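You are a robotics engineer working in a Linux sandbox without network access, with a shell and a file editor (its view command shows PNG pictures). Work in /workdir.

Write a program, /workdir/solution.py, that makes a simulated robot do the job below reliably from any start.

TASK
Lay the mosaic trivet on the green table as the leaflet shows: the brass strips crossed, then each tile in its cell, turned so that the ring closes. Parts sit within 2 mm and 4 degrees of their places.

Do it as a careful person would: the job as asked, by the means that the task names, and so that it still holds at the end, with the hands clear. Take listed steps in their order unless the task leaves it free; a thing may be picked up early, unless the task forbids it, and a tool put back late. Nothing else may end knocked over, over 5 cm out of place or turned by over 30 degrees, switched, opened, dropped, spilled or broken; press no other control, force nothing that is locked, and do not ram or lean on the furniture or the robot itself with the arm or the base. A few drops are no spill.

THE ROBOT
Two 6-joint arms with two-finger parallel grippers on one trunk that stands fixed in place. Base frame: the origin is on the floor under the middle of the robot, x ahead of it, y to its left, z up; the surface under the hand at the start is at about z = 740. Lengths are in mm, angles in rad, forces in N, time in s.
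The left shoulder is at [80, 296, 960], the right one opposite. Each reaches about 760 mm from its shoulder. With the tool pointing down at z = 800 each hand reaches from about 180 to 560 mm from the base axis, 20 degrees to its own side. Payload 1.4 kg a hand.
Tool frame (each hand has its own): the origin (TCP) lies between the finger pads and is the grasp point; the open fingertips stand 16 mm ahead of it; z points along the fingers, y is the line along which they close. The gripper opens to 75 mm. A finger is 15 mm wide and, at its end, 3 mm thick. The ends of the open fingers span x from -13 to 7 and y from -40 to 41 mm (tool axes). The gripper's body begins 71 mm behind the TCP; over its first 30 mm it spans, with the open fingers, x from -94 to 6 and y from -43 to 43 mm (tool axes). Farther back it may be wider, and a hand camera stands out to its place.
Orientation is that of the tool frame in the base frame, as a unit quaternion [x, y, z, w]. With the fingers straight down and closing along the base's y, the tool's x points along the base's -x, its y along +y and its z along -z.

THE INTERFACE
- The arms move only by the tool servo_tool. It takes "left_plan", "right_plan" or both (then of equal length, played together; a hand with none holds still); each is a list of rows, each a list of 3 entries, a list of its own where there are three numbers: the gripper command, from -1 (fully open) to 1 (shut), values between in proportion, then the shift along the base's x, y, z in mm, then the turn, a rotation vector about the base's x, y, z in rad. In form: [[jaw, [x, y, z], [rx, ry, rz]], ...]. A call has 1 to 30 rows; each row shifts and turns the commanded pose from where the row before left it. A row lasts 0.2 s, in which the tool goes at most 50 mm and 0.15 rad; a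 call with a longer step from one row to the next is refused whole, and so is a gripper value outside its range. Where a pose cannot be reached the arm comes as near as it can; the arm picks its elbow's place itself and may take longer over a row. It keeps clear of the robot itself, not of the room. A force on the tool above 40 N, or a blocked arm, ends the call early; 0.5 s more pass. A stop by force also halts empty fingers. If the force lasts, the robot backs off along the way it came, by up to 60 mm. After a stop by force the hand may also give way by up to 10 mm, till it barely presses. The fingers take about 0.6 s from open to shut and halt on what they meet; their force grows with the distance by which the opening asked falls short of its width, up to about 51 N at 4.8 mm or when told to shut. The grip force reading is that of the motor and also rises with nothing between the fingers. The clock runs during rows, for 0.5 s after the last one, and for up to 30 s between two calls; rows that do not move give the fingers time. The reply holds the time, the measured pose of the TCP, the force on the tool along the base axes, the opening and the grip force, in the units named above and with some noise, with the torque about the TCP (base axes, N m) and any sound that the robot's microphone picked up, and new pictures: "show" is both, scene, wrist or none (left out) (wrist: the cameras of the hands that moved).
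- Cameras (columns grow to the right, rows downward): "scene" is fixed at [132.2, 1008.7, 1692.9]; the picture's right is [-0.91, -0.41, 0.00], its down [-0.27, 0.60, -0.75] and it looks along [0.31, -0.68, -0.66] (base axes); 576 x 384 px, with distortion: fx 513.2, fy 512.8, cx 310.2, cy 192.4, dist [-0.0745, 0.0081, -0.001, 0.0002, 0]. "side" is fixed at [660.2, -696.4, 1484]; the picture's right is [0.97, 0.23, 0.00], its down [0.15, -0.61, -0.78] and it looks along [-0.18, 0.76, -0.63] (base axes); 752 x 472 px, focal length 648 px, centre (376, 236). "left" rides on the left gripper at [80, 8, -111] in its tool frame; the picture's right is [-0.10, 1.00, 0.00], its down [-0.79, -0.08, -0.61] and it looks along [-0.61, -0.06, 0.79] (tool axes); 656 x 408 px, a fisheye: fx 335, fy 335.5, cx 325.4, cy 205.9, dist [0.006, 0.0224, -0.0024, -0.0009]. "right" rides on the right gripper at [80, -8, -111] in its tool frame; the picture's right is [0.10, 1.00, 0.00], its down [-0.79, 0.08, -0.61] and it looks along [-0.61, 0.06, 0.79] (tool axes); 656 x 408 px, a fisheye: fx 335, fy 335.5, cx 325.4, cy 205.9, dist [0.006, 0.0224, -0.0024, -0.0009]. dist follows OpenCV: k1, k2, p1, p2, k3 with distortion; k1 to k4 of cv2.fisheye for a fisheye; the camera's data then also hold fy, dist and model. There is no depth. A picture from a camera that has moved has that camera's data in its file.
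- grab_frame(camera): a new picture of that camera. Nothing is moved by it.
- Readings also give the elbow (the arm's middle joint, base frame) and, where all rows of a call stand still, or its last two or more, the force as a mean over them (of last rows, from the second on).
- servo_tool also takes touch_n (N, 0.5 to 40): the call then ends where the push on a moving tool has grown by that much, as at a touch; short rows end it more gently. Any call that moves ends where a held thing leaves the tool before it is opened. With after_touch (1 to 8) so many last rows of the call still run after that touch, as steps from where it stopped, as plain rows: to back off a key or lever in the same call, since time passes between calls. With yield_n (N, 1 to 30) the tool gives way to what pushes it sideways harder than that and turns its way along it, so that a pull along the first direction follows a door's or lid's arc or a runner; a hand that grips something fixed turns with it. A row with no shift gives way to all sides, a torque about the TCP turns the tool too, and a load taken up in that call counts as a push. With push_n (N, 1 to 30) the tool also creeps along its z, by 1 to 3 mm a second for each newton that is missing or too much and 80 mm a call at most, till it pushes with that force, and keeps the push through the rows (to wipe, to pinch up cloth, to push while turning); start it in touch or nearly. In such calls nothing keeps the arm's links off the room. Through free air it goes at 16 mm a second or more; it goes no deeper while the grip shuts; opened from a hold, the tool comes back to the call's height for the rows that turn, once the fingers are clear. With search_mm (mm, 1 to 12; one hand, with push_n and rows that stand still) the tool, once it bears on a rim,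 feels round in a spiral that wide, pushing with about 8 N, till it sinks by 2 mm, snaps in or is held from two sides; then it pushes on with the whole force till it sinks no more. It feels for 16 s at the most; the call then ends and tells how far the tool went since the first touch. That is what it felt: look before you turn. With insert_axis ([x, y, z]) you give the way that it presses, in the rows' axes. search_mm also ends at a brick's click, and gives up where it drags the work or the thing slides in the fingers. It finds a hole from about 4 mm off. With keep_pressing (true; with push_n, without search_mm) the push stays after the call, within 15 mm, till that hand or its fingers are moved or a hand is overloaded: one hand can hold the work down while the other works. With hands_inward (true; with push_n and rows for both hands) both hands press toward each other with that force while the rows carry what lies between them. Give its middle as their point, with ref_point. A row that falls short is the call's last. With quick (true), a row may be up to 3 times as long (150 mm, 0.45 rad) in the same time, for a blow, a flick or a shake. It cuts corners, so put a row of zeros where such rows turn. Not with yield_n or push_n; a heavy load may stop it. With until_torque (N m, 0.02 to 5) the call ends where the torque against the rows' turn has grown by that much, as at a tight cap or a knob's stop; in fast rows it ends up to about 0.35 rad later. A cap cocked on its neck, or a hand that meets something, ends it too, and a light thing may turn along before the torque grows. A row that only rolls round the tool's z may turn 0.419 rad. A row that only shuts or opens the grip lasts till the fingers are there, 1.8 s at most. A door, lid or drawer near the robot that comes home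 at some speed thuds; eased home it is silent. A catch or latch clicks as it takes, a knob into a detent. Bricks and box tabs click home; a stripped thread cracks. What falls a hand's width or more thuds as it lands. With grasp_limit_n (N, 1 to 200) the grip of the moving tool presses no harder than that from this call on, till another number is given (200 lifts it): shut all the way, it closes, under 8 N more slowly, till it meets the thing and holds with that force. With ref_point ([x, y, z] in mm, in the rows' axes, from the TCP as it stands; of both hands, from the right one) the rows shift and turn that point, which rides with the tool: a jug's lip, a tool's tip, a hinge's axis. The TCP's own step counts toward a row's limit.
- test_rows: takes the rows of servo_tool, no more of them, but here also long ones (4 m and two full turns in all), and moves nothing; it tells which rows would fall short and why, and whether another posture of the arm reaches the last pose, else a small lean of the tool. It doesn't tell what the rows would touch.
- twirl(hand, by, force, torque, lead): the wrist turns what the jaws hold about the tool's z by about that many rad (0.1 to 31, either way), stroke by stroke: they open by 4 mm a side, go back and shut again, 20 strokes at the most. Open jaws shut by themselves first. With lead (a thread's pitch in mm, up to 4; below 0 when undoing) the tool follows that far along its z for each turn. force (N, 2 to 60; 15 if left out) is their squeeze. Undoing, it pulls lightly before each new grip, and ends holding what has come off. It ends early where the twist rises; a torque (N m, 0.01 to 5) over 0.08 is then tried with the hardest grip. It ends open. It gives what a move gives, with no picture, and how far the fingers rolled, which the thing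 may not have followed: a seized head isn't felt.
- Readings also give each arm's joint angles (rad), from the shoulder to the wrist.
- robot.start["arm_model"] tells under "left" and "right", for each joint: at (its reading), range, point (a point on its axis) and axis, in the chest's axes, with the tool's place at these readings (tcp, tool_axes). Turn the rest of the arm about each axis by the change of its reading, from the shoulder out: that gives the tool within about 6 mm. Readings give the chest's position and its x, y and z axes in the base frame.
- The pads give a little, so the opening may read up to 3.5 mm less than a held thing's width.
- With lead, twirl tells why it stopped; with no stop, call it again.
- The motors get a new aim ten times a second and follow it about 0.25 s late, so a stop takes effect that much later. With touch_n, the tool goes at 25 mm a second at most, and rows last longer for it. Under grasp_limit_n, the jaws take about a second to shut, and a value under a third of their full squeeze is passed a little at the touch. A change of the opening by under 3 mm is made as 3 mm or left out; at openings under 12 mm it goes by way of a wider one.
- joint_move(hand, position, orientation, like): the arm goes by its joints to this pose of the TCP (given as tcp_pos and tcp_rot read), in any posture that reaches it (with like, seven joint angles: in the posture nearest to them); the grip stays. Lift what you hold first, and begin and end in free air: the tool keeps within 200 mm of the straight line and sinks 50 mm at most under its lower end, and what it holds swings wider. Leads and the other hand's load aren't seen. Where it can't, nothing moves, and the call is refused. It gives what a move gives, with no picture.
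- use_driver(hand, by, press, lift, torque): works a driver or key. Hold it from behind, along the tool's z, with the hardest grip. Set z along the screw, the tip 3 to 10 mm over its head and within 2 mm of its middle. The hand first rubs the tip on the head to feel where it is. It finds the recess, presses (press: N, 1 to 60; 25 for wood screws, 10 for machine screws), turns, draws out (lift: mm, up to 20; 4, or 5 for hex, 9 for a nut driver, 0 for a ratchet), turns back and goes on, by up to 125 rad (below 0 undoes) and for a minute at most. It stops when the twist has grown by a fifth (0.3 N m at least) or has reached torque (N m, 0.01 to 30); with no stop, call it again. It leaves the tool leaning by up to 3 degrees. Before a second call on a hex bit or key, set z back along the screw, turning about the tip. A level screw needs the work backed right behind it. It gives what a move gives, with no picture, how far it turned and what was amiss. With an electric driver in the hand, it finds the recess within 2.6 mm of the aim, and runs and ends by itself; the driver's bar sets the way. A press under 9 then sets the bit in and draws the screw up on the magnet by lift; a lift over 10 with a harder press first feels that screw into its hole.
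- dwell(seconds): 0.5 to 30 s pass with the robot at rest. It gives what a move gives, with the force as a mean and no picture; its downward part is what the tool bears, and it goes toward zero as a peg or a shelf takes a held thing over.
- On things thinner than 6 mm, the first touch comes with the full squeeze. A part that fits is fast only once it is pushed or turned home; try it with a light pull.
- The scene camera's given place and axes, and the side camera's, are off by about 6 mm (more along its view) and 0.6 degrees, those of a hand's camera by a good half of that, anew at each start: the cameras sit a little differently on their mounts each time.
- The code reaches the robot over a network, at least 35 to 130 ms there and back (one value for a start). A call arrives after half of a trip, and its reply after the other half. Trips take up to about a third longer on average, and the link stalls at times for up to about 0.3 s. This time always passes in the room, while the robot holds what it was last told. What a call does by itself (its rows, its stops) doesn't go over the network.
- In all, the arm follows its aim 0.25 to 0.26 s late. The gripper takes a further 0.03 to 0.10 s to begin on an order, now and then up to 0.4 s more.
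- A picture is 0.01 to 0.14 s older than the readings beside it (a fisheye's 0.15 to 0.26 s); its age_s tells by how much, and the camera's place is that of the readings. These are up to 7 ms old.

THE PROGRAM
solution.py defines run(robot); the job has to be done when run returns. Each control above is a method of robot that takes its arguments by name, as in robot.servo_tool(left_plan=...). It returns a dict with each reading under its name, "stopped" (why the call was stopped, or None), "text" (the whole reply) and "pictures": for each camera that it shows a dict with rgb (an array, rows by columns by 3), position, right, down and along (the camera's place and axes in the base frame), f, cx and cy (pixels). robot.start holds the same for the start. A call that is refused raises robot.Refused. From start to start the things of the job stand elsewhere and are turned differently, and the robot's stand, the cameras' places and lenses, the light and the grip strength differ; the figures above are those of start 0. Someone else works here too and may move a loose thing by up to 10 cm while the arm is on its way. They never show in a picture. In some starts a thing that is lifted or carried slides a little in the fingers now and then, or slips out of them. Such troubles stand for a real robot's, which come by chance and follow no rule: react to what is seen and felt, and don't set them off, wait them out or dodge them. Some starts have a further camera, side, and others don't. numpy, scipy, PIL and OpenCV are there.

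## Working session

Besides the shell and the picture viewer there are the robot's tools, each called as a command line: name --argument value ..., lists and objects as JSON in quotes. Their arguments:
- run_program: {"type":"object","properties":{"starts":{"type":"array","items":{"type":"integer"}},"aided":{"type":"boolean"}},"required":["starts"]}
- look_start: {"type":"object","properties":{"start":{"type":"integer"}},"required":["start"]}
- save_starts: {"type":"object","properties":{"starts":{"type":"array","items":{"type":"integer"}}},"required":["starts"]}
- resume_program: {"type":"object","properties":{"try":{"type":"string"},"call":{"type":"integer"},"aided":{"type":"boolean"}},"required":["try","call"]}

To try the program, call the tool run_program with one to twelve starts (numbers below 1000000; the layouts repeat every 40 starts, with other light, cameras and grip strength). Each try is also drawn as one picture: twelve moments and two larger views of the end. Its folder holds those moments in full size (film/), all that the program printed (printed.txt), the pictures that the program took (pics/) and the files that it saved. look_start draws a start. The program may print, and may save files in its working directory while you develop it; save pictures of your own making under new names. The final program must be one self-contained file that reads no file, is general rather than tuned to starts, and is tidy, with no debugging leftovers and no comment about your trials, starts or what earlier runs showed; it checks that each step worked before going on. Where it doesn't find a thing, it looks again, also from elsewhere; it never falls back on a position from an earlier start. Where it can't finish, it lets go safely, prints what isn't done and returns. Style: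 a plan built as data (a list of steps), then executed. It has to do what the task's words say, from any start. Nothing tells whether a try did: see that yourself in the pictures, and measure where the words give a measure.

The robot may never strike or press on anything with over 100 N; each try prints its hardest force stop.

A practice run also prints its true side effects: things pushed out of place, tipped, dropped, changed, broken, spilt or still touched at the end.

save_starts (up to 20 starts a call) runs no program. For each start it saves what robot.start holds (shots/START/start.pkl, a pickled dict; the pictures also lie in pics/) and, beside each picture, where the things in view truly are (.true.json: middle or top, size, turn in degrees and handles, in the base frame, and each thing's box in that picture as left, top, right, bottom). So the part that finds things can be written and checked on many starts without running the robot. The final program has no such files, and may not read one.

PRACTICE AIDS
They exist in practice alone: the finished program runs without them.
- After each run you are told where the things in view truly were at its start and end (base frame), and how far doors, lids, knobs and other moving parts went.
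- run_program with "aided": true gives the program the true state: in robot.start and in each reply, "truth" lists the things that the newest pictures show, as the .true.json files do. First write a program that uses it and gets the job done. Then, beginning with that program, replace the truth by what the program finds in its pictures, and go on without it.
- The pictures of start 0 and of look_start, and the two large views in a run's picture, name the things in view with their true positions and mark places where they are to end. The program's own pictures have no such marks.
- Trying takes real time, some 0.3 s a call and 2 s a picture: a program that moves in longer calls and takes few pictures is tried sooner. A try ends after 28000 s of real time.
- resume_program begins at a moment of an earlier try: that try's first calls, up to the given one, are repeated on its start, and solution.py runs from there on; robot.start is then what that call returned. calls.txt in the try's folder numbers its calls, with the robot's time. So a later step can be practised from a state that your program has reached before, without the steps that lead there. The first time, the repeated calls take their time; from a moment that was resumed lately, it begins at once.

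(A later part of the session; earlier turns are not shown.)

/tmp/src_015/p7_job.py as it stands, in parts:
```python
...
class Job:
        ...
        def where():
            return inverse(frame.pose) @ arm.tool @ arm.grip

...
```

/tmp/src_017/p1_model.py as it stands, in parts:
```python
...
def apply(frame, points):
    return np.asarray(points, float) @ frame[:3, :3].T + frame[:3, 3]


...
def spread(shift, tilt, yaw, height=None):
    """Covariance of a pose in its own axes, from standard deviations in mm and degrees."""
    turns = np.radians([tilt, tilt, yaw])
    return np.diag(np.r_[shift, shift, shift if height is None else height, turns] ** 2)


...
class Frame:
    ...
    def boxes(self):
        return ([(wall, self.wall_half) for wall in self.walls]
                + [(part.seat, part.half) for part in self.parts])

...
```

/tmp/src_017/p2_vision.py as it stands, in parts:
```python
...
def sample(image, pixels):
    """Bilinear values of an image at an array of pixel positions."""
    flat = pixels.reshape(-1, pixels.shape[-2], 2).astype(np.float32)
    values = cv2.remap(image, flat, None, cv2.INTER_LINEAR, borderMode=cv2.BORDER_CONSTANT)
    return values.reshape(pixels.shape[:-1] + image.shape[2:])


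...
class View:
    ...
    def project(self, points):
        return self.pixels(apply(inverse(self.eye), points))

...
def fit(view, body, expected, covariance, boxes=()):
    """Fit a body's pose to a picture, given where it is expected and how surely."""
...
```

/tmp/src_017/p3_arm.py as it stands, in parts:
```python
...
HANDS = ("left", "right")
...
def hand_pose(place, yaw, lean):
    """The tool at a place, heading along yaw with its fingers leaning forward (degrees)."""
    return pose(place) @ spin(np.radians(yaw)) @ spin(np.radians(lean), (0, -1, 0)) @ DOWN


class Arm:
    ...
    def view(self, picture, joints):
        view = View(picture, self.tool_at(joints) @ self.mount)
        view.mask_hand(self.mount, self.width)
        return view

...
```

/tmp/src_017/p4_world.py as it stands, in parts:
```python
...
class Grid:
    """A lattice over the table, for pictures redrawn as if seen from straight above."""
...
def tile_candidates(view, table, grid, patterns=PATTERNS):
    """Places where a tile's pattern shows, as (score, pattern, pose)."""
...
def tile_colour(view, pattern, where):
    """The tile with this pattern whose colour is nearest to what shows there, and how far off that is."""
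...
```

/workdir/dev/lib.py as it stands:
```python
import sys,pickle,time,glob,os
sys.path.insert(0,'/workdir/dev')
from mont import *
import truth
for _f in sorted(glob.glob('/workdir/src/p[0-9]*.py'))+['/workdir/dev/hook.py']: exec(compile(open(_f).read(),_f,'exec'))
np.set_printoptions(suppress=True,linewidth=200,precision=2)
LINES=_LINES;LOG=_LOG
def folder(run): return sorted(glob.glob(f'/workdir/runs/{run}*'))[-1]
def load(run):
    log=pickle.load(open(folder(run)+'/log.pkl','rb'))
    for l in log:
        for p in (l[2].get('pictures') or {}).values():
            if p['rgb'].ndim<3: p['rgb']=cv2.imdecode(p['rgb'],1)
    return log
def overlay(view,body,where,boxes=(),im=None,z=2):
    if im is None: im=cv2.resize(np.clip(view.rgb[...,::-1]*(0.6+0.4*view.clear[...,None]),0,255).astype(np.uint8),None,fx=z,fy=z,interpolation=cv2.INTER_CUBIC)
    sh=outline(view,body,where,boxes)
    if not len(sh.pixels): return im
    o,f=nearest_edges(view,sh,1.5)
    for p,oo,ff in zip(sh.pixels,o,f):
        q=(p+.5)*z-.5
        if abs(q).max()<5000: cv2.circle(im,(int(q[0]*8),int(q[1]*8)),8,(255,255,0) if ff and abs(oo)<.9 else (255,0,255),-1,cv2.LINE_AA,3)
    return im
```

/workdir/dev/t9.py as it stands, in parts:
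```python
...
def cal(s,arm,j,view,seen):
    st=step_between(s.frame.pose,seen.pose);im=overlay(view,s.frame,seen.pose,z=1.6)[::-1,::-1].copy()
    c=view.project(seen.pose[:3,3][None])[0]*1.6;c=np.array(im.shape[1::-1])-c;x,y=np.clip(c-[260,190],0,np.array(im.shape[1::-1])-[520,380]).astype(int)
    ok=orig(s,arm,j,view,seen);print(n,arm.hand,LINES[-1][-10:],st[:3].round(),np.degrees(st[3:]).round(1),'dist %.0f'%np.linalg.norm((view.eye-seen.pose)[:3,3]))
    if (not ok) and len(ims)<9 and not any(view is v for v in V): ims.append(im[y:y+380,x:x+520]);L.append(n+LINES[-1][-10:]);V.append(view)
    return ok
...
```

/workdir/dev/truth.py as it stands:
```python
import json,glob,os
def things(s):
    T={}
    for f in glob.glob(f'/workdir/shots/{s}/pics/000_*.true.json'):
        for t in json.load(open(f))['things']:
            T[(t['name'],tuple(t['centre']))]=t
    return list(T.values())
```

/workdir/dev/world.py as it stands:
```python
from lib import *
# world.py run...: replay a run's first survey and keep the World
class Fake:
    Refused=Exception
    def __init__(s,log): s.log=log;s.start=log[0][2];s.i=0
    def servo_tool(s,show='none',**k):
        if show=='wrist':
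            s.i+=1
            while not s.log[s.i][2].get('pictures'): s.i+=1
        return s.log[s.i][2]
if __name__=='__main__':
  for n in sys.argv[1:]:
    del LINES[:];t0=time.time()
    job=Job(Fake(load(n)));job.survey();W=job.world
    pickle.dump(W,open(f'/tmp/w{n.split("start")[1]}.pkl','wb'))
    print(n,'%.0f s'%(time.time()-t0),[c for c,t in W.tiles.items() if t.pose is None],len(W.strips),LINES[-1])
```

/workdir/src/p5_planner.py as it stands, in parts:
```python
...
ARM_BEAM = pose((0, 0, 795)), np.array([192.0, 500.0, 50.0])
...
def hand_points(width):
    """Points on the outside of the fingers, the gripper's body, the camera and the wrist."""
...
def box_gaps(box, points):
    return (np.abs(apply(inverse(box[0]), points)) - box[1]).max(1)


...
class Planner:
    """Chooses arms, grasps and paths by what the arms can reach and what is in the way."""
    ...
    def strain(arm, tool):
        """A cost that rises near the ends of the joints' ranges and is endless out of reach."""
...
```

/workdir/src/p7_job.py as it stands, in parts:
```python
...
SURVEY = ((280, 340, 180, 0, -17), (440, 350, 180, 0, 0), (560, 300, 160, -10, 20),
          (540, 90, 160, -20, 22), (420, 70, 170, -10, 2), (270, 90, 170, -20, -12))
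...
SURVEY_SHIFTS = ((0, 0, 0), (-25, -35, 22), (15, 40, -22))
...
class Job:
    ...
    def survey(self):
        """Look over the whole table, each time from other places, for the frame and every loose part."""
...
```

View /workdir/view/a.png

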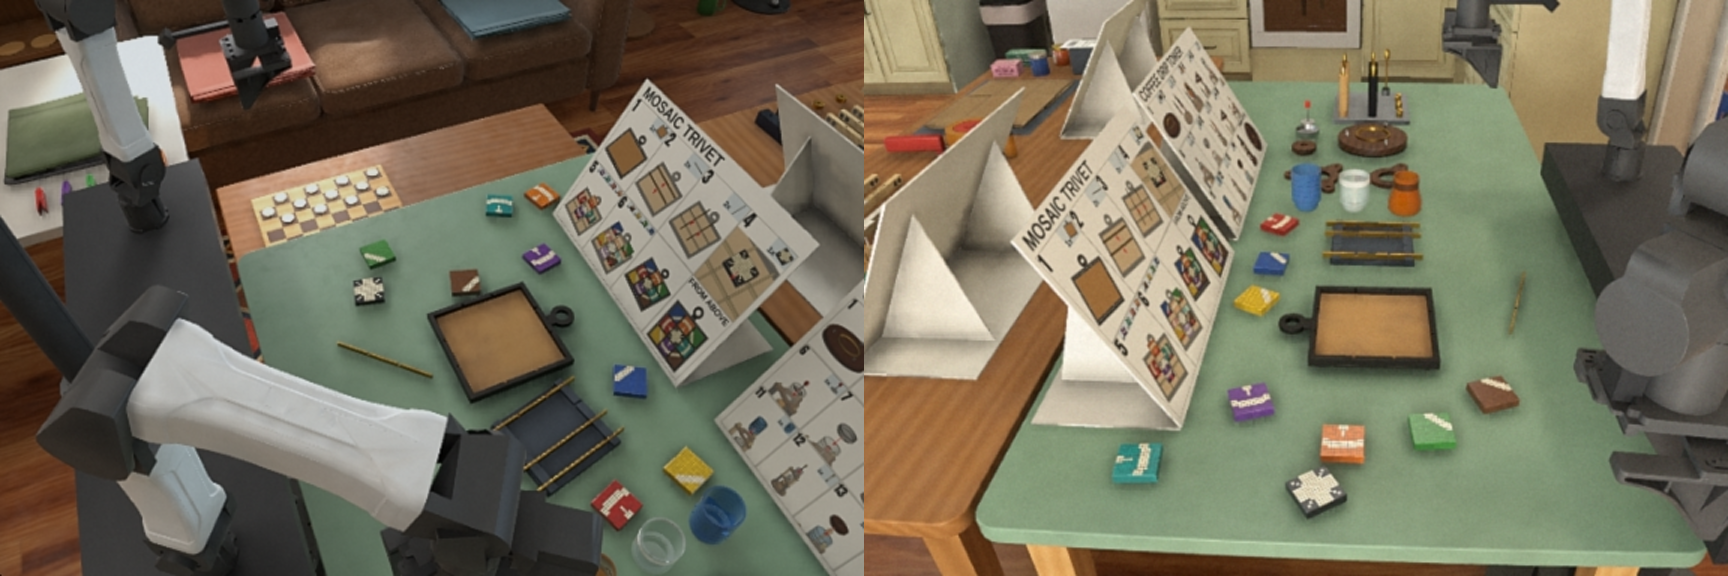

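```bash
cd /workdir/dev; cat > t30.py <<'E'
from world import *
# t30.py run colour x y: how the first survey's pictures show one tile
run,colour,x,y=sys.argv[1],sys.argv[2],*map(float,sys.argv[3:5])
job=Job(Fake(load(run)));W=job.world;V=[]
W.find_parts=lambda views:V.extend(views)
job.survey();ims=[]
for i,v in enumerate(V):
    p=v.project(np.array([[x,y,753.]]))[0]
    if not(0<p[0]<656 and 0<p[1]<408): continue
    eye=v.eye[:3,3];grid=Grid(2.5,eye[:2]-260,eye[:2]+340)
    c=tile_candidates(v,W.table,grid)
    near=[(k,round(s,2),pt,tile_colour(v,pt,w)[0],round(tile_colour(v,pt,w)[1]),round(fit(v,W.tiles[colour],w,spread(2.5,1,5,3),W.boxes()).support,2)) for k,(s,pt,w) in enumerate(c) if np.hypot(w[0,3]-x,w[1,3]-y)<25]
    print(i,p.round(),'dist %.0f'%np.linalg.norm(eye-(x,y,753)),len(c),near)
    im=np.clip(v.rgb[...,::-1]*(0.6+0.4*v.clear[...,None]),0,255).astype(np.uint8).copy();cv2.circle(im,tuple(int(a) for a in p),40,(255,0,255));cv2.putText(im,str(i),(5,20),0,.7,(0,255,255),2);ims.append(im)
ims+= [ims[0]*0]*(-len(ims)%3)
cv2.imwrite('/workdir/view/a.png',np.vstack([np.hstack(ims[i:i+3]) for i in range(0,len(ims),3)]))
E
python t30.py 017_start19 red 681 -384; python t30.py 022_start15 red 559 -403
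```

```text
0 [ 43. 362.] dist 915 18 []
1 [ 32. 297.] dist 596 6 []
2 [  7. 273.] dist 865 22 []
3 [ 53. 212.] dist 521 4 []
4 [ 20. 234.] dist 790 12 []
5 [14. 58.] dist 410 7 [(1, np.float64(0.87), 'corner', 'brown', 37, np.float64(0.24))]
6 [124. 236.] dist 630 6 []
7 [215. 131.] dist 325 13 [(2, np.float64(0.9), 'edge', 'red', 3, np.float64(0.97)), (3, np.float64(0.77), 'corner', 'brown', 21, np.float64(0.1)), (6, np.float64(0.72), 'corner', 'brown', 43, np.float64(0.16))]
8 [130. 320.] dist 651 12 []
9 [271. 280.] dist 426 9 [(1, np.float64(0.84), 'edge', 'red', 3, np.float64(0.93)), (3, np.float64(0.76), 'corner', 'brown', 13, np.float64(0.14))]
1 [ 10. 228.] dist 514 5 []
3 [ 19. 129.] dist 455 5 []
6 [ 40. 190.] dist 596 13 []
8 [ 57. 257.] dist 599 10 []
9 [247. 192.] dist 340 3 []
10 [147. 393.] dist 676 5 []
11 [229. 361.] dist 436 3 []
```

View /workdir/view/a.png

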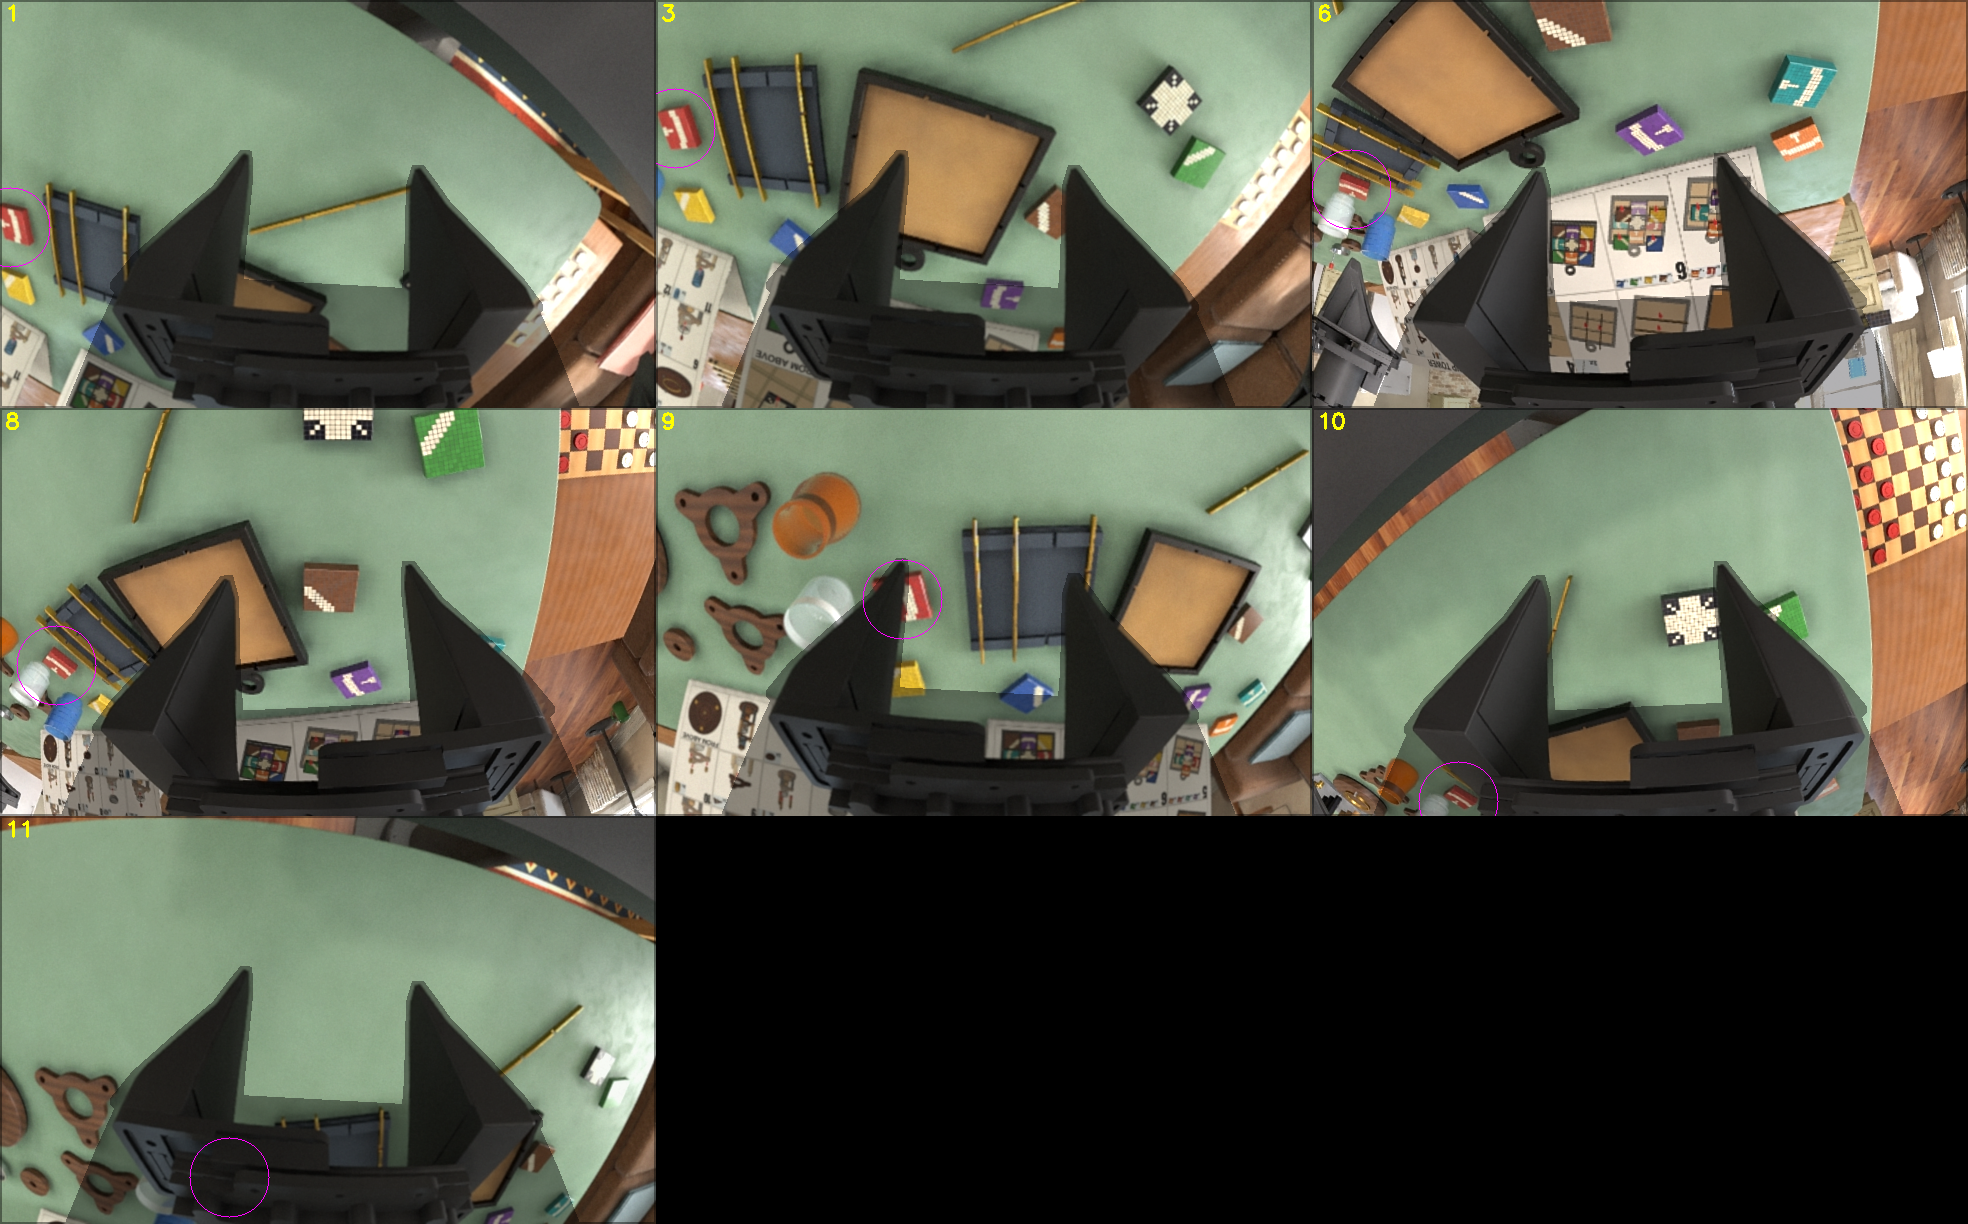

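```bash
cd /workdir/dev; sed -n 1,75p ../src/p2_vision.py
```

```text
# ---------------------------------------------------------------------------- pictures

def sample(image, pixels):
    """Bilinear values of an image at an array of pixel positions."""
    flat = pixels.reshape(-1, pixels.shape[-2], 2).astype(np.float32)
    values = cv2.remap(image, flat, None, cv2.INTER_LINEAR, borderMode=cv2.BORDER_CONSTANT)
    return values.reshape(pixels.shape[:-1] + image.shape[2:])


def chroma(colours):
    logs = np.log(np.asarray(colours, np.float32) + 15)
    return logs - logs.mean(-1, keepdims=True)


class View:
    """A picture from a hand's fisheye camera, with the camera's pose and its colours evened out."""

    def __init__(self, picture, eye):
        self.eye = eye
        self.focal = np.array([picture["f"], picture["fy"]])
        self.centre = np.array([picture["cx"], picture["cy"]])
        self.lens = np.r_[np.asarray(picture["dist"], float)[::-1], 1.0]
        rgb = np.asarray(picture["rgb"], np.float32)
        self.rgb = rgb * (TABLE_COLOUR / self.table_colour(rgb)).astype(np.float32)
        self.clear = np.zeros(rgb.shape[:2], np.float32)
        self.clear[2:-2, 2:-2] = 1
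        self.glare = cv2.erode((rgb.min(2) > 235).astype(np.float32), np.ones((5, 5)))
        self.cache = {}

    @staticmethod
    def table_colour(rgb):
        pixels = rgb[::4, ::4].reshape(-1, 3)
        red, green, blue = pixels.T
        table = ((green > 1.03 * red) & (green < 1.35 * red) & (green > 1.05 * blue)
                 & (green < 1.5 * blue) & (green > 75) & (green < 235))
        return np.median(pixels[table], 0) if table.sum() > 150 else TABLE_COLOUR

    def pixels(self, local):
        """Where points given in the camera's axes appear."""
        radius = np.hypot(local[..., 0], local[..., 1]) + 1e-9
        angle = np.minimum(np.arctan2(radius, local[..., 2]), 1.5)
        scale = angle * np.polyval(self.lens, angle * angle) / radius
        return local[..., :2] * scale[..., None] * self.focal + self.centre

    def project(self, points):
        return self.pixels(apply(inverse(self.eye), points))

    def mask_hand(self, mount, width):
        covered = np.zeros(self.clear.shape, np.uint8)
        for hull in Fingers(width).hulls():
            between = (hull[:, None] + hull[None]).reshape(-1, 3) / 2
            corners = np.round(self.pixels(apply(inverse(mount), between))).astype(np.int32)
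            cv2.fillConvexPoly(covered, cv2.convexHull(corners), 1)
        self.clear[cv2.dilate(covered, np.ones((7, 7), np.uint8)) > 0] = 0

    def look(self, name, blur=0.0):
        """An image that is higher where the picture has the named look, in units of a clear step."""
        if (name, blur) not in self.cache:
            self.cache[name, blur] = (cv2.GaussianBlur(self.look(name), (0, 0), blur) if blur
                                      else self.sharp_look(name).astype(np.float32))
        return self.cache[name, blur]

    def sharp_look(self, name):
        if name == "dark":
            return -np.log(self.rgb.max(2) + 25) / 0.35
        if name == "white":
            return np.log(self.rgb.min(2) + 25) / 0.35
        if name == "grey":
            return -np.ptp(self.rgb, axis=2) / 20
        if name == "brass":
            red, green, blue = np.moveaxis(chroma(self.rgb), 2, 0)
            return (np.minimum(red, green) - blue) / 0.25
        if name == "glinting brass":
            glints = cv2.morphologyEx(np.log(self.rgb.mean(2) + 25), cv2.MORPH_TOPHAT, np.ones((7, 7)))
```

```bash
cd /workdir/dev; cat > t31.py <<'E'
from lib import *
# survey coverage
W=pickle.load(open('/tmp/w0.pkl','rb'));P=Planner(W);log=load('016_start0')
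pic={h:next(l[2]['pictures'][h] for l in log[1:] if h in l[2].get('pictures',{})) for h in HANDS}
for a in W.arms.values(): a.errors*=0;a.width=75
V={h:W.arms[h].view(pic[h],W.arms[h].joints) for h in HANDS}
xs,ys=np.arange(260,801,20),np.arange(-480,381,20)
G=np.array([(x,y,753.) for x in xs for y in ys])
ok=np.where(G[:,0]>720,G[:,1]>140,True)&np.where(G[:,0]<300,np.abs(G[:,1])<300,True)
ring=np.array([(np.cos(t),np.sin(t),0) for t in np.arange(8)*np.pi/4])*36
def quality(h,st):
    arm=W.arms[h];x,y,z,yaw,lean=st
    tool=hand_pose((x,y*arm.side,740+z),yaw*arm.side,lean);v=V[h];v.eye=tool@arm.mount
    clear=sample(v.clear,v.project(G[:,None]+ring)).min(1)>.99
    way=v.eye[:3,3]-G;d=np.linalg.norm(way,axis=1);el=np.degrees(np.arcsin(way[:,2]/d))
    return clear*np.clip((480-d)/140,0,1)*np.clip((el-26)/14,0,1)
def q2(st): return sum(quality(h,st) for h in HANDS)
def score(Q): return (np.exp(-1.6*Q)[ok]).mean()
def draw(S):
    Q=sum(q2(s) for s in S).reshape(len(xs),len(ys))
    print('score %.4f'%score(Q.ravel()),'under .5:',(Q.ravel()[ok]<.5).sum(),'under 1:',(Q.ravel()[ok]<.99).sum(),'of',ok.sum())
    for i in range(len(xs)-1,-1,-2): print('%3d'%xs[i],''.join(str(min(9,int(q+.3))) if o else ' ' for q,o in zip(Q[i,::-1],ok.reshape(Q.shape)[i,::-1])))
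def feasible(st):
    arm=W.arms['left'];x,y,z,yaw,lean=st
    for dx,dy,dw in SURVEY_SHIFTS:
        tool=hand_pose((x+dx,y+dy,740+z),yaw+dw,lean)
        if P.strain(arm,tool)>2.5: return False
        pts=apply(tool,hand_points(75))
        if box_gaps(ARM_BEAM,pts).min()<30 or pts[:,2].min()<740+125 or pts[:,0].max()>690: return False
    return 40<=y<=400
if __name__=='__main__':
    draw(SURVEY)
    rng=np.random.default_rng(int(sys.argv[1]))
    S=[np.array(s,float) for s in ((280,340,180,0,-17),(420,350,180,0,0),(530,350,170,10,10),(620,280,160,-8,28),(570,90,160,-20,30),(480,200,170,0,10),(420,70,170,-10,2),(270,90,170,-20,-12))]
    Qs=[q2(s) for s in S];cur=score(sum(Qs));t0=time.time()
    while time.time()-t0<150:
        i=rng.integers(8);c=S[i]+rng.integers(-2,3,5)*(10,10,10,5,4)*(rng.random(5)<.5)*rng.choice([1,1,2])
        if not 150<=c[2]<=200: continue
        q=q2(c);s=score(sum(Qs)-Qs[i]+q)
        if s<cur+.0006*rng.exponential()*(1-(time.time()-t0)/150) and feasible(c): S[i],Qs[i],cur=c,q,s
    print([tuple(int(v) for v in s) for s in S],[feasible(s) for s in S]);draw(S)
E
(python t31.py 1 > /tmp/o1 & python t31.py 2 >/tmp/o2; wait); cat /tmp/o1; tail -16 /tmp/o2
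```

```text
score 0.1833 under .5: 130 under 1: 223 of 1074
800 000000000000                                
760 000000000000                                
720 00001111100100001111110000000011111010010000
680 11111222211111111111111111111122222221111111
640 11223222222222122233322112222222232221111111
600 22222111112222233344433232222111112222211100
560 11111012211122244334334322211222201111100000
520 11121111111122233323233322222111112211100001
480 12222222223323332211112343333322222222111111
440 12222232222333322222222233332223322222111111
400 01112122111222234333334232222122223111000000
360 01122111101112233320123322211111112211000000
320 01222111111122211100011111212111112221000001
280      11112322211110001111222321121          
[(280, 50, 170, 5, 3), (500, 350, 160, -55, 4), (520, 230, 170, -65, 10), (590, 260, 180, 17, 24), (520, 270, 180, 80, 10), (450, 190, 170, -5, 2), (500, 250, 170, 40, 6), (460, 200, 160, 40, -4)] [np.True_, np.True_, np.True_, np.True_, np.True_, np.True_, np.True_, np.True_]
score 0.0255 under .5: 0 under 1: 9 of 1074
800 011111111111                                
760 122222222222                                
720 22223333332111211111111111123333333232211111
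680 22223333323222322233222232222333333232222211
640 33233333323322333334333333333433343323333221
600 33223353343234333333333334333434533324333321
560 33444444344433233332233333344434444543321122
520 33344432443332222244322222333444344443321111
480 24444432333332322222222332333332344444322111
440 23443233233322322232322232233323323443322222
400 33233232222222233333333432222223323323332211
360 22223322222222332222222342222322333222232221
320 22222222223323332222222333333222224222212211
280      22222333332222222223333322222          
[(450, 330, 160, -50, -9), (500, 330, 160, -55, 4), (510, 230, 170, -55, 6), (540, 280, 160, 72, 12), (550, 130, 180, -35, 22), (540, 250, 170, 35, 14), (430, 100, 170, 25, 2), (320, 240, 160, -5, -4)] [np.True_, np.True_, np.True_, np.True_, np.True_, np.True_, np.True_, np.True_]
score 0.0263 under .5: 0 under 1: 5 of 1074
800 111111111110                                
760 122222222122                                
720 23433222223211111111111111123322223432221111
680 23333333232222222222222222222343433433322212
640 22333333123332333332333333333223333332223221
600 32323333233444333332333235533333333233333211
560 33333334233333233334333323333344343333433321
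520 33333223222332212434443222332233223333332221
480 33332232222332233334433323332232324333322111
440 22243333223222234332323322223233233422233322
400 22323333333333222222232233333433233333222322
360 22222344443221122222222211233444432342222211
320 22323333333333332222222333333333443332221111
280      12333223322222222222233223331          
```

```bash
cd /workdir/dev; cat > t32.py <<'E'
from t31 import *
rng=np.random.default_rng(int(sys.argv[1]));n=int(sys.argv[2])
base=sum(q2(s) for s in SURVEY)
S=[np.array(s,float) for s in ((520,270,170,60,10),(520,300,170,-55,8),(590,260,180,17,24))][:n]
Qs=[q2(s) for s in S];cur=score(base+sum(Qs));t0=time.time();T=100
while time.time()-t0<T:
    i=rng.integers(n);c=S[i]+rng.integers(-2,3,5)*(10,10,10,5,4)*(rng.random(5)<.5)*rng.choice([1,1,2,4])
    if not(150<=c[2]<=200 and abs(c[3])<=60): continue
    q=q2(c);s=score(base+sum(Qs)-Qs[i]+q)
    if s<cur+.001*rng.exponential()*(1-(time.time()-t0)/T) and feasible(c): S[i],Qs[i],cur=c,q,s
print([tuple(int(v) for v in s) for s in S],[bool(feasible(s)) for s in S]);draw(list(SURVEY)+S)
E
(python t32.py 1 2 > /tmp/o1 & python t32.py 2 3 >/tmp/o2; wait); cat /tmp/o1 /tmp/o2
```

```text
[(500, 300, 180, 60, 6), (510, 290, 150, -60, -4)] [True, True]
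score 0.0767 under .5: 35 under 1: 114 of 1074
800 000011000000                                
760 111121111110                                
720 11123222211100001111110000011122233221111111
680 22223233322222111111111122222233234332222211
640 22333333333322122233322112233333344332221111
600 44333222233322233344433232333222223444422200
560 23333134322233244334334323322334423333211110
520 22343322221122233323233322223222234432210001
480 23344333223323332211112343333323334433221111
440 23323343222333322222222233332224433333222222
400 12112233222332234333334232333233333112111111
360 11122222212222343320133333322222222211111111
320 01222122221222322100012222222222212221111111
280      12223433222210001122233432231          
[(480, 320, 180, 60, 6), (330, 240, 180, 0, 4), (590, 270, 180, 22, 24)] [True, True, True]
score 0.0455 under .5: 13 under 1: 43 of 1074
800 000011000110                                
760 001122222211                                
720 11123333322211111111111111122233333221111011
680 22233334433332222221222233233343344332222111
640 22344444333322122233322112233444454432222222
600 33233232222222233344433232222223223324323311
560 22222223211122244334334322211223322222211221
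520 22232212222122233323233322223222123322211111
480 23332333333323332221112343333333322333222111
440 23322243332333323333333233332334422233333111
400 23112233222322345544445343233233334123222211
360 22233222212223344431244433322222223322222221
320 12333222222233433322233332323222223332122222
280      11112322213332223322222321121          
```

```bash
cd /workdir/dev; sed -i 's/^xs,ys=np.arange(260,801,20)/xs,ys=np.arange(200,801,20)/; s/np.where(G\[:,0\]<300,np.abs(G\[:,1\])<300,True)/np.where(G[:,0]<300,np.abs(G[:,1])<3*(G[:,0]-170),True)/' t31.py; cat > t32.py <<'E'
from t31 import *
rng=np.random.default_rng(int(sys.argv[1]))
fixed=[(540,90,160,-20,22),(420,70,170,-10,2),(270,90,170,-20,-12)]
base=sum(q2(s) for s in fixed)
S=[np.array(s,float) for s in ((450, 330, 160, -50, -9), (500, 330, 160, -55, 4), (540, 280, 160, 60, 12), (590, 260, 180, 17, 24),(400, 240, 160, 25, -4))];n=5
Qs=[q2(s) for s in S];cur=score(base+sum(Qs));t0=time.time();T=170
while time.time()-t0<T:
    i=rng.integers(n);c=S[i]+rng.integers(-2,3,5)*(10,10,10,5,4)*(rng.random(5)<.5)*rng.choice([1,1,2,4])
    if not(160<=c[2]<=200 and abs(c[3])<=60 and c[1]>=200): continue
    q=q2(c);s=score(base+sum(Qs)-Qs[i]+q)
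    if s<cur+.001*rng.exponential()*(1-(time.time()-t0)/T) and feasible(c): S[i],Qs[i],cur=c,q,s
print([tuple(int(v) for v in s) for s in S],[bool(feasible(s)) for s in S]);draw(fixed+S)
E
(python t32.py 1 > /tmp/o1 & python t32.py 2 >/tmp/o2; wait); cat /tmp/o1 /tmp/o2
```

```text
[(300, 200, 160, -5, 7), (490, 320, 170, -60, 0), (540, 240, 170, 25, 12), (530, 240, 160, 57, 12), (560, 330, 170, 60, 20)] [True, True, True, True, True]
score 0.0376 under .5: 2 under 1: 25 of 1121
800 011111111110                                
760 112221222221                                
720 22222222211121112111112111111222222222111111
680 22332232222333332222222333332223323332222221
640 33353223333332222344432223433333334533322211
600 33322222234332234455544333334322222234333211
560 33333244422111133334333211122344423333322221
520 12344332332211122223222211223332344433222222
480 22333321223323322211112233333222233332333322
440 23233232222333322222222233332213323333212332
400 22222222221211133344433221122232222322221221
360 22223333322232233342333423322333333222221121
320 22222333332223433322233333223333332222221111
280    112222233323333222333323342222211        
240          122222234433443222221              
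200                223222322                    
[(580, 250, 190, 30, 23), (510, 350, 160, -60, 4), (550, 310, 180, 60, 20), (490, 210, 180, 37, 8), (290, 200, 170, -10, 4)] [True, True, True, True, True]
score 0.0386 under .5: 1 under 1: 26 of 1121
800 111110000111                                
760 112211222221                                
720 13322222222111112222222111112222222332211111
680 33433333222233323333333223322233333343332221
640 33334432222122223344433222222322344333332211
600 33332122213333234455544333333222113333333211
560 32212233322221244434344322222333322122332220
520 11133333232221122223222211223323333212211222
480 13333322222323322211112233332222233333322212
440 23333331122334322222222234332212333343222221
400 22232222122221133333333221222222222322212221
360 21133323322221122231222212222333233312221221
320 11223333332222322212122222223333333221121121
280    122233333322223222322223333332221        
240          122223334433433332221              
200                223444422                    
```

```bash
cd /workdir; sed -n 195,316p src/p1_model.py; cat dev/ed.py; cat dev/ex11.py
```

```text
        if 0 <= row + down < 13 and 0 <= column + right < 13 and not white[row + down, column + right]:
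            middle = np.array([(6 - row - down / 2) * STONE, (6 - column - right / 2) * STONE, TILE_HALF[2]])
            reach = np.array([right, -down, 0]) * STONE / 2
            lines.append(edge_line(middle - reach, middle + reach, (down, right, 0), "white", 1))
    return joined(lines)


PATTERN_EDGES = {pattern: pattern_edges(pattern) for pattern in PATTERNS}


def hidden_by(boxes, eye, points):
    """Which points lie behind any of the boxes (pose, half size), as seen from eye."""
    hidden = np.zeros(len(points), bool)
    for frame, half in boxes:
        local = inverse(frame)
        start = apply(local, eye)
        way = apply(local, points) - start + 1e-9
        low, high = (-half - start) / way, (half - start) / way
        enter, leave = np.minimum(low, high).max(1), np.maximum(low, high).min(1)
        hidden |= (enter < leave) & (leave > 0) & (enter < 1 - 1.0 / np.linalg.norm(way, axis=1))
    return hidden


class Tile:
    half = TILE_HALF

    def __init__(self, colour):
        self.name = f"{colour} tile"
        self.colour = colour
        self.pattern, quarters, _ = TILES[colour]
        cell = np.multiply(CELLS[self.pattern], PITCH)
        self.home = spin(quarters * np.pi / 2) @ pose((*cell, TILE_HALF[2]))
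        self.pose = None
        self.seat = None

    def edges(self, eye):
        look = "dark" if self.colour == "black" else self.colour
        outline = box_outline(self.half, eye, look, (12, 12, 3), 0.6)
        return joined([outline, PATTERN_EDGES[self.pattern]]) if eye[2] > self.half[2] else outline


class Strip:
    """A brass strip. Its x runs along it and its z points to the notched side."""
    half = STRIP_HALF
    name = "brass strip"

    def __init__(self, where):
        self.pose = where
        self.seat = None
        self.inspected = False

    @property
    def flat(self):
        return abs(self.pose[2, 1]) > abs(self.pose[2, 2])

    def edges(self, eye):
        return box_outline(self.half, eye, "glinting brass", (36, 2, 3), 0.8, (1, 3, 2))


class Frame:
    """The trivet's frame, with whatever has been seated in it."""
    wall_half = np.array([(WALL_OUTER - WALL_INNER) / 2, WALL_OUTER, WALL_HEIGHT / 2])
    walls = [spin(quarter * np.pi / 2) @ pose(((WALL_OUTER + WALL_INNER) / 2, 0, WALL_HEIGHT / 2))
             for quarter in range(4)]

    def __init__(self):
        self.pose = None
        self.parts = []

    def take_in(self, part, seat):
        part.seat = seat
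        self.parts.append(part)

    def boxes(self):
        return ([(wall, self.wall_half) for wall in self.walls]
                + [(part.seat, part.half) for part in self.parts])

    def edges(self, eye):
        found = []
        for wall in self.walls:
            edges = box_outline(self.wall_half, apply(inverse(wall), eye), "dark", (0, 44, 0), 0.9)
            outer, sideways = edges.points[:, 0] > 0, np.abs(edges.points[:, 1])
            at_handle = (wall is self.walls[0]) & (sideways < HANDLE_RADIUS)
            keep = np.where(outer, (edges.points[:, 2] > 0) & ~at_handle,
                            (sideways < WALL_INNER - 3) & (np.abs(sideways - PITCH / 2) > 4))
            edges = edges._replace(looks=np.where(outer, "dark", "grey"))
            found.append(carried(chosen(edges, keep), wall))
        found += [carried(PATTERN_EDGES[part.pattern], part.seat)
                  for part in self.parts if isinstance(part, Tile)]
        edges = joined(found)
        cores = [(wall, self.wall_half - 0.95) for wall in self.walls]
        return chosen(edges, ~hidden_by(cores + self.boxes()[4:], eye, edges.points))


class Fingers:
    """The two fingers in the tool's axes. Corners are given for a finger whose pad is at y = 0."""
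    tip_inner, tip_outer, tip_far = (6.3, 0, 16), (6.3, 2.6, 16), (-5.3, 0, 16)
    waist, shoulder, heel = (6.3, 7.45, -11.3), (6.4, 23.7, -50.6), (-54.8, 1.8, -39.5)

    def __init__(self, width):
        self.width = width

    def mirrored(self, points):
        one = np.asarray(points, float) + (0, self.width / 2, 0)
        return one, one * (1, -1, 1)

    def edges(self, eye):
        one = joined([edge_line((6.3, 0.9, 15.8), (6.3, 1.9, 15.8), -UP, "dark", 1, 3.0),
                      edge_line(self.tip_outer, self.waist, (0, -1, 0), "dark", 12),
                      chosen(edge_line(self.waist, self.shoulder, (0, -1, 0), "dark", 16), slice(1, 13)),
                      chosen(edge_line(self.tip_far, self.heel, (0, 1, 0), "dark", 24), slice(1, 20))])
        one = carried(one, pose((0, self.width / 2, 0)))
        return joined([one, carried(one, np.diag([1.0, -1.0, 1.0, 1.0]))])

    def hulls(self):
        """Convex pieces that together cover the fingers and the gripper's body."""
        tip = [self.tip_inner, self.tip_outer, self.tip_far, self.waist, (6.3, 0, -11), (-30, 0, -11)]
        root = [self.waist, (6.3, 0, -11), (-30, 0, -11), self.shoulder, (7, 26, -62), (7, 0, -62),
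                (-75, 0, -62)]
        body = list(product((-94, 8), np.linspace(-60, 60, 9), (-100, -59)))
        return [*self.mirrored(tip), *self.mirrored(root), np.array(body)]

def sub(f,a,b,n=1):
    s=open(f).read(); assert s.count(a)>=1,(f,a); open(f,'w').write(s.replace(a,b) if n==0 else s.replace(a,b,n))
D='/workdir/src/';MO=D+'p1_model.py';V=D+'p2_vision.py';A=D+'p3_arm.py';W=D+'p4_world.py';P=D+'p5_planner.py';M=D+'p6_motion.py';J=D+'p7_job.py'
def _run(robot):
    job=Job(robot); job.survey(); t=job.world.tiles["orange"]
    for _ in range(2): job.take(t, dict.fromkeys(job.arms,[job.world.frame.pose@t.home])); dbg(t.pose[:3,3])
    job.leave()
```

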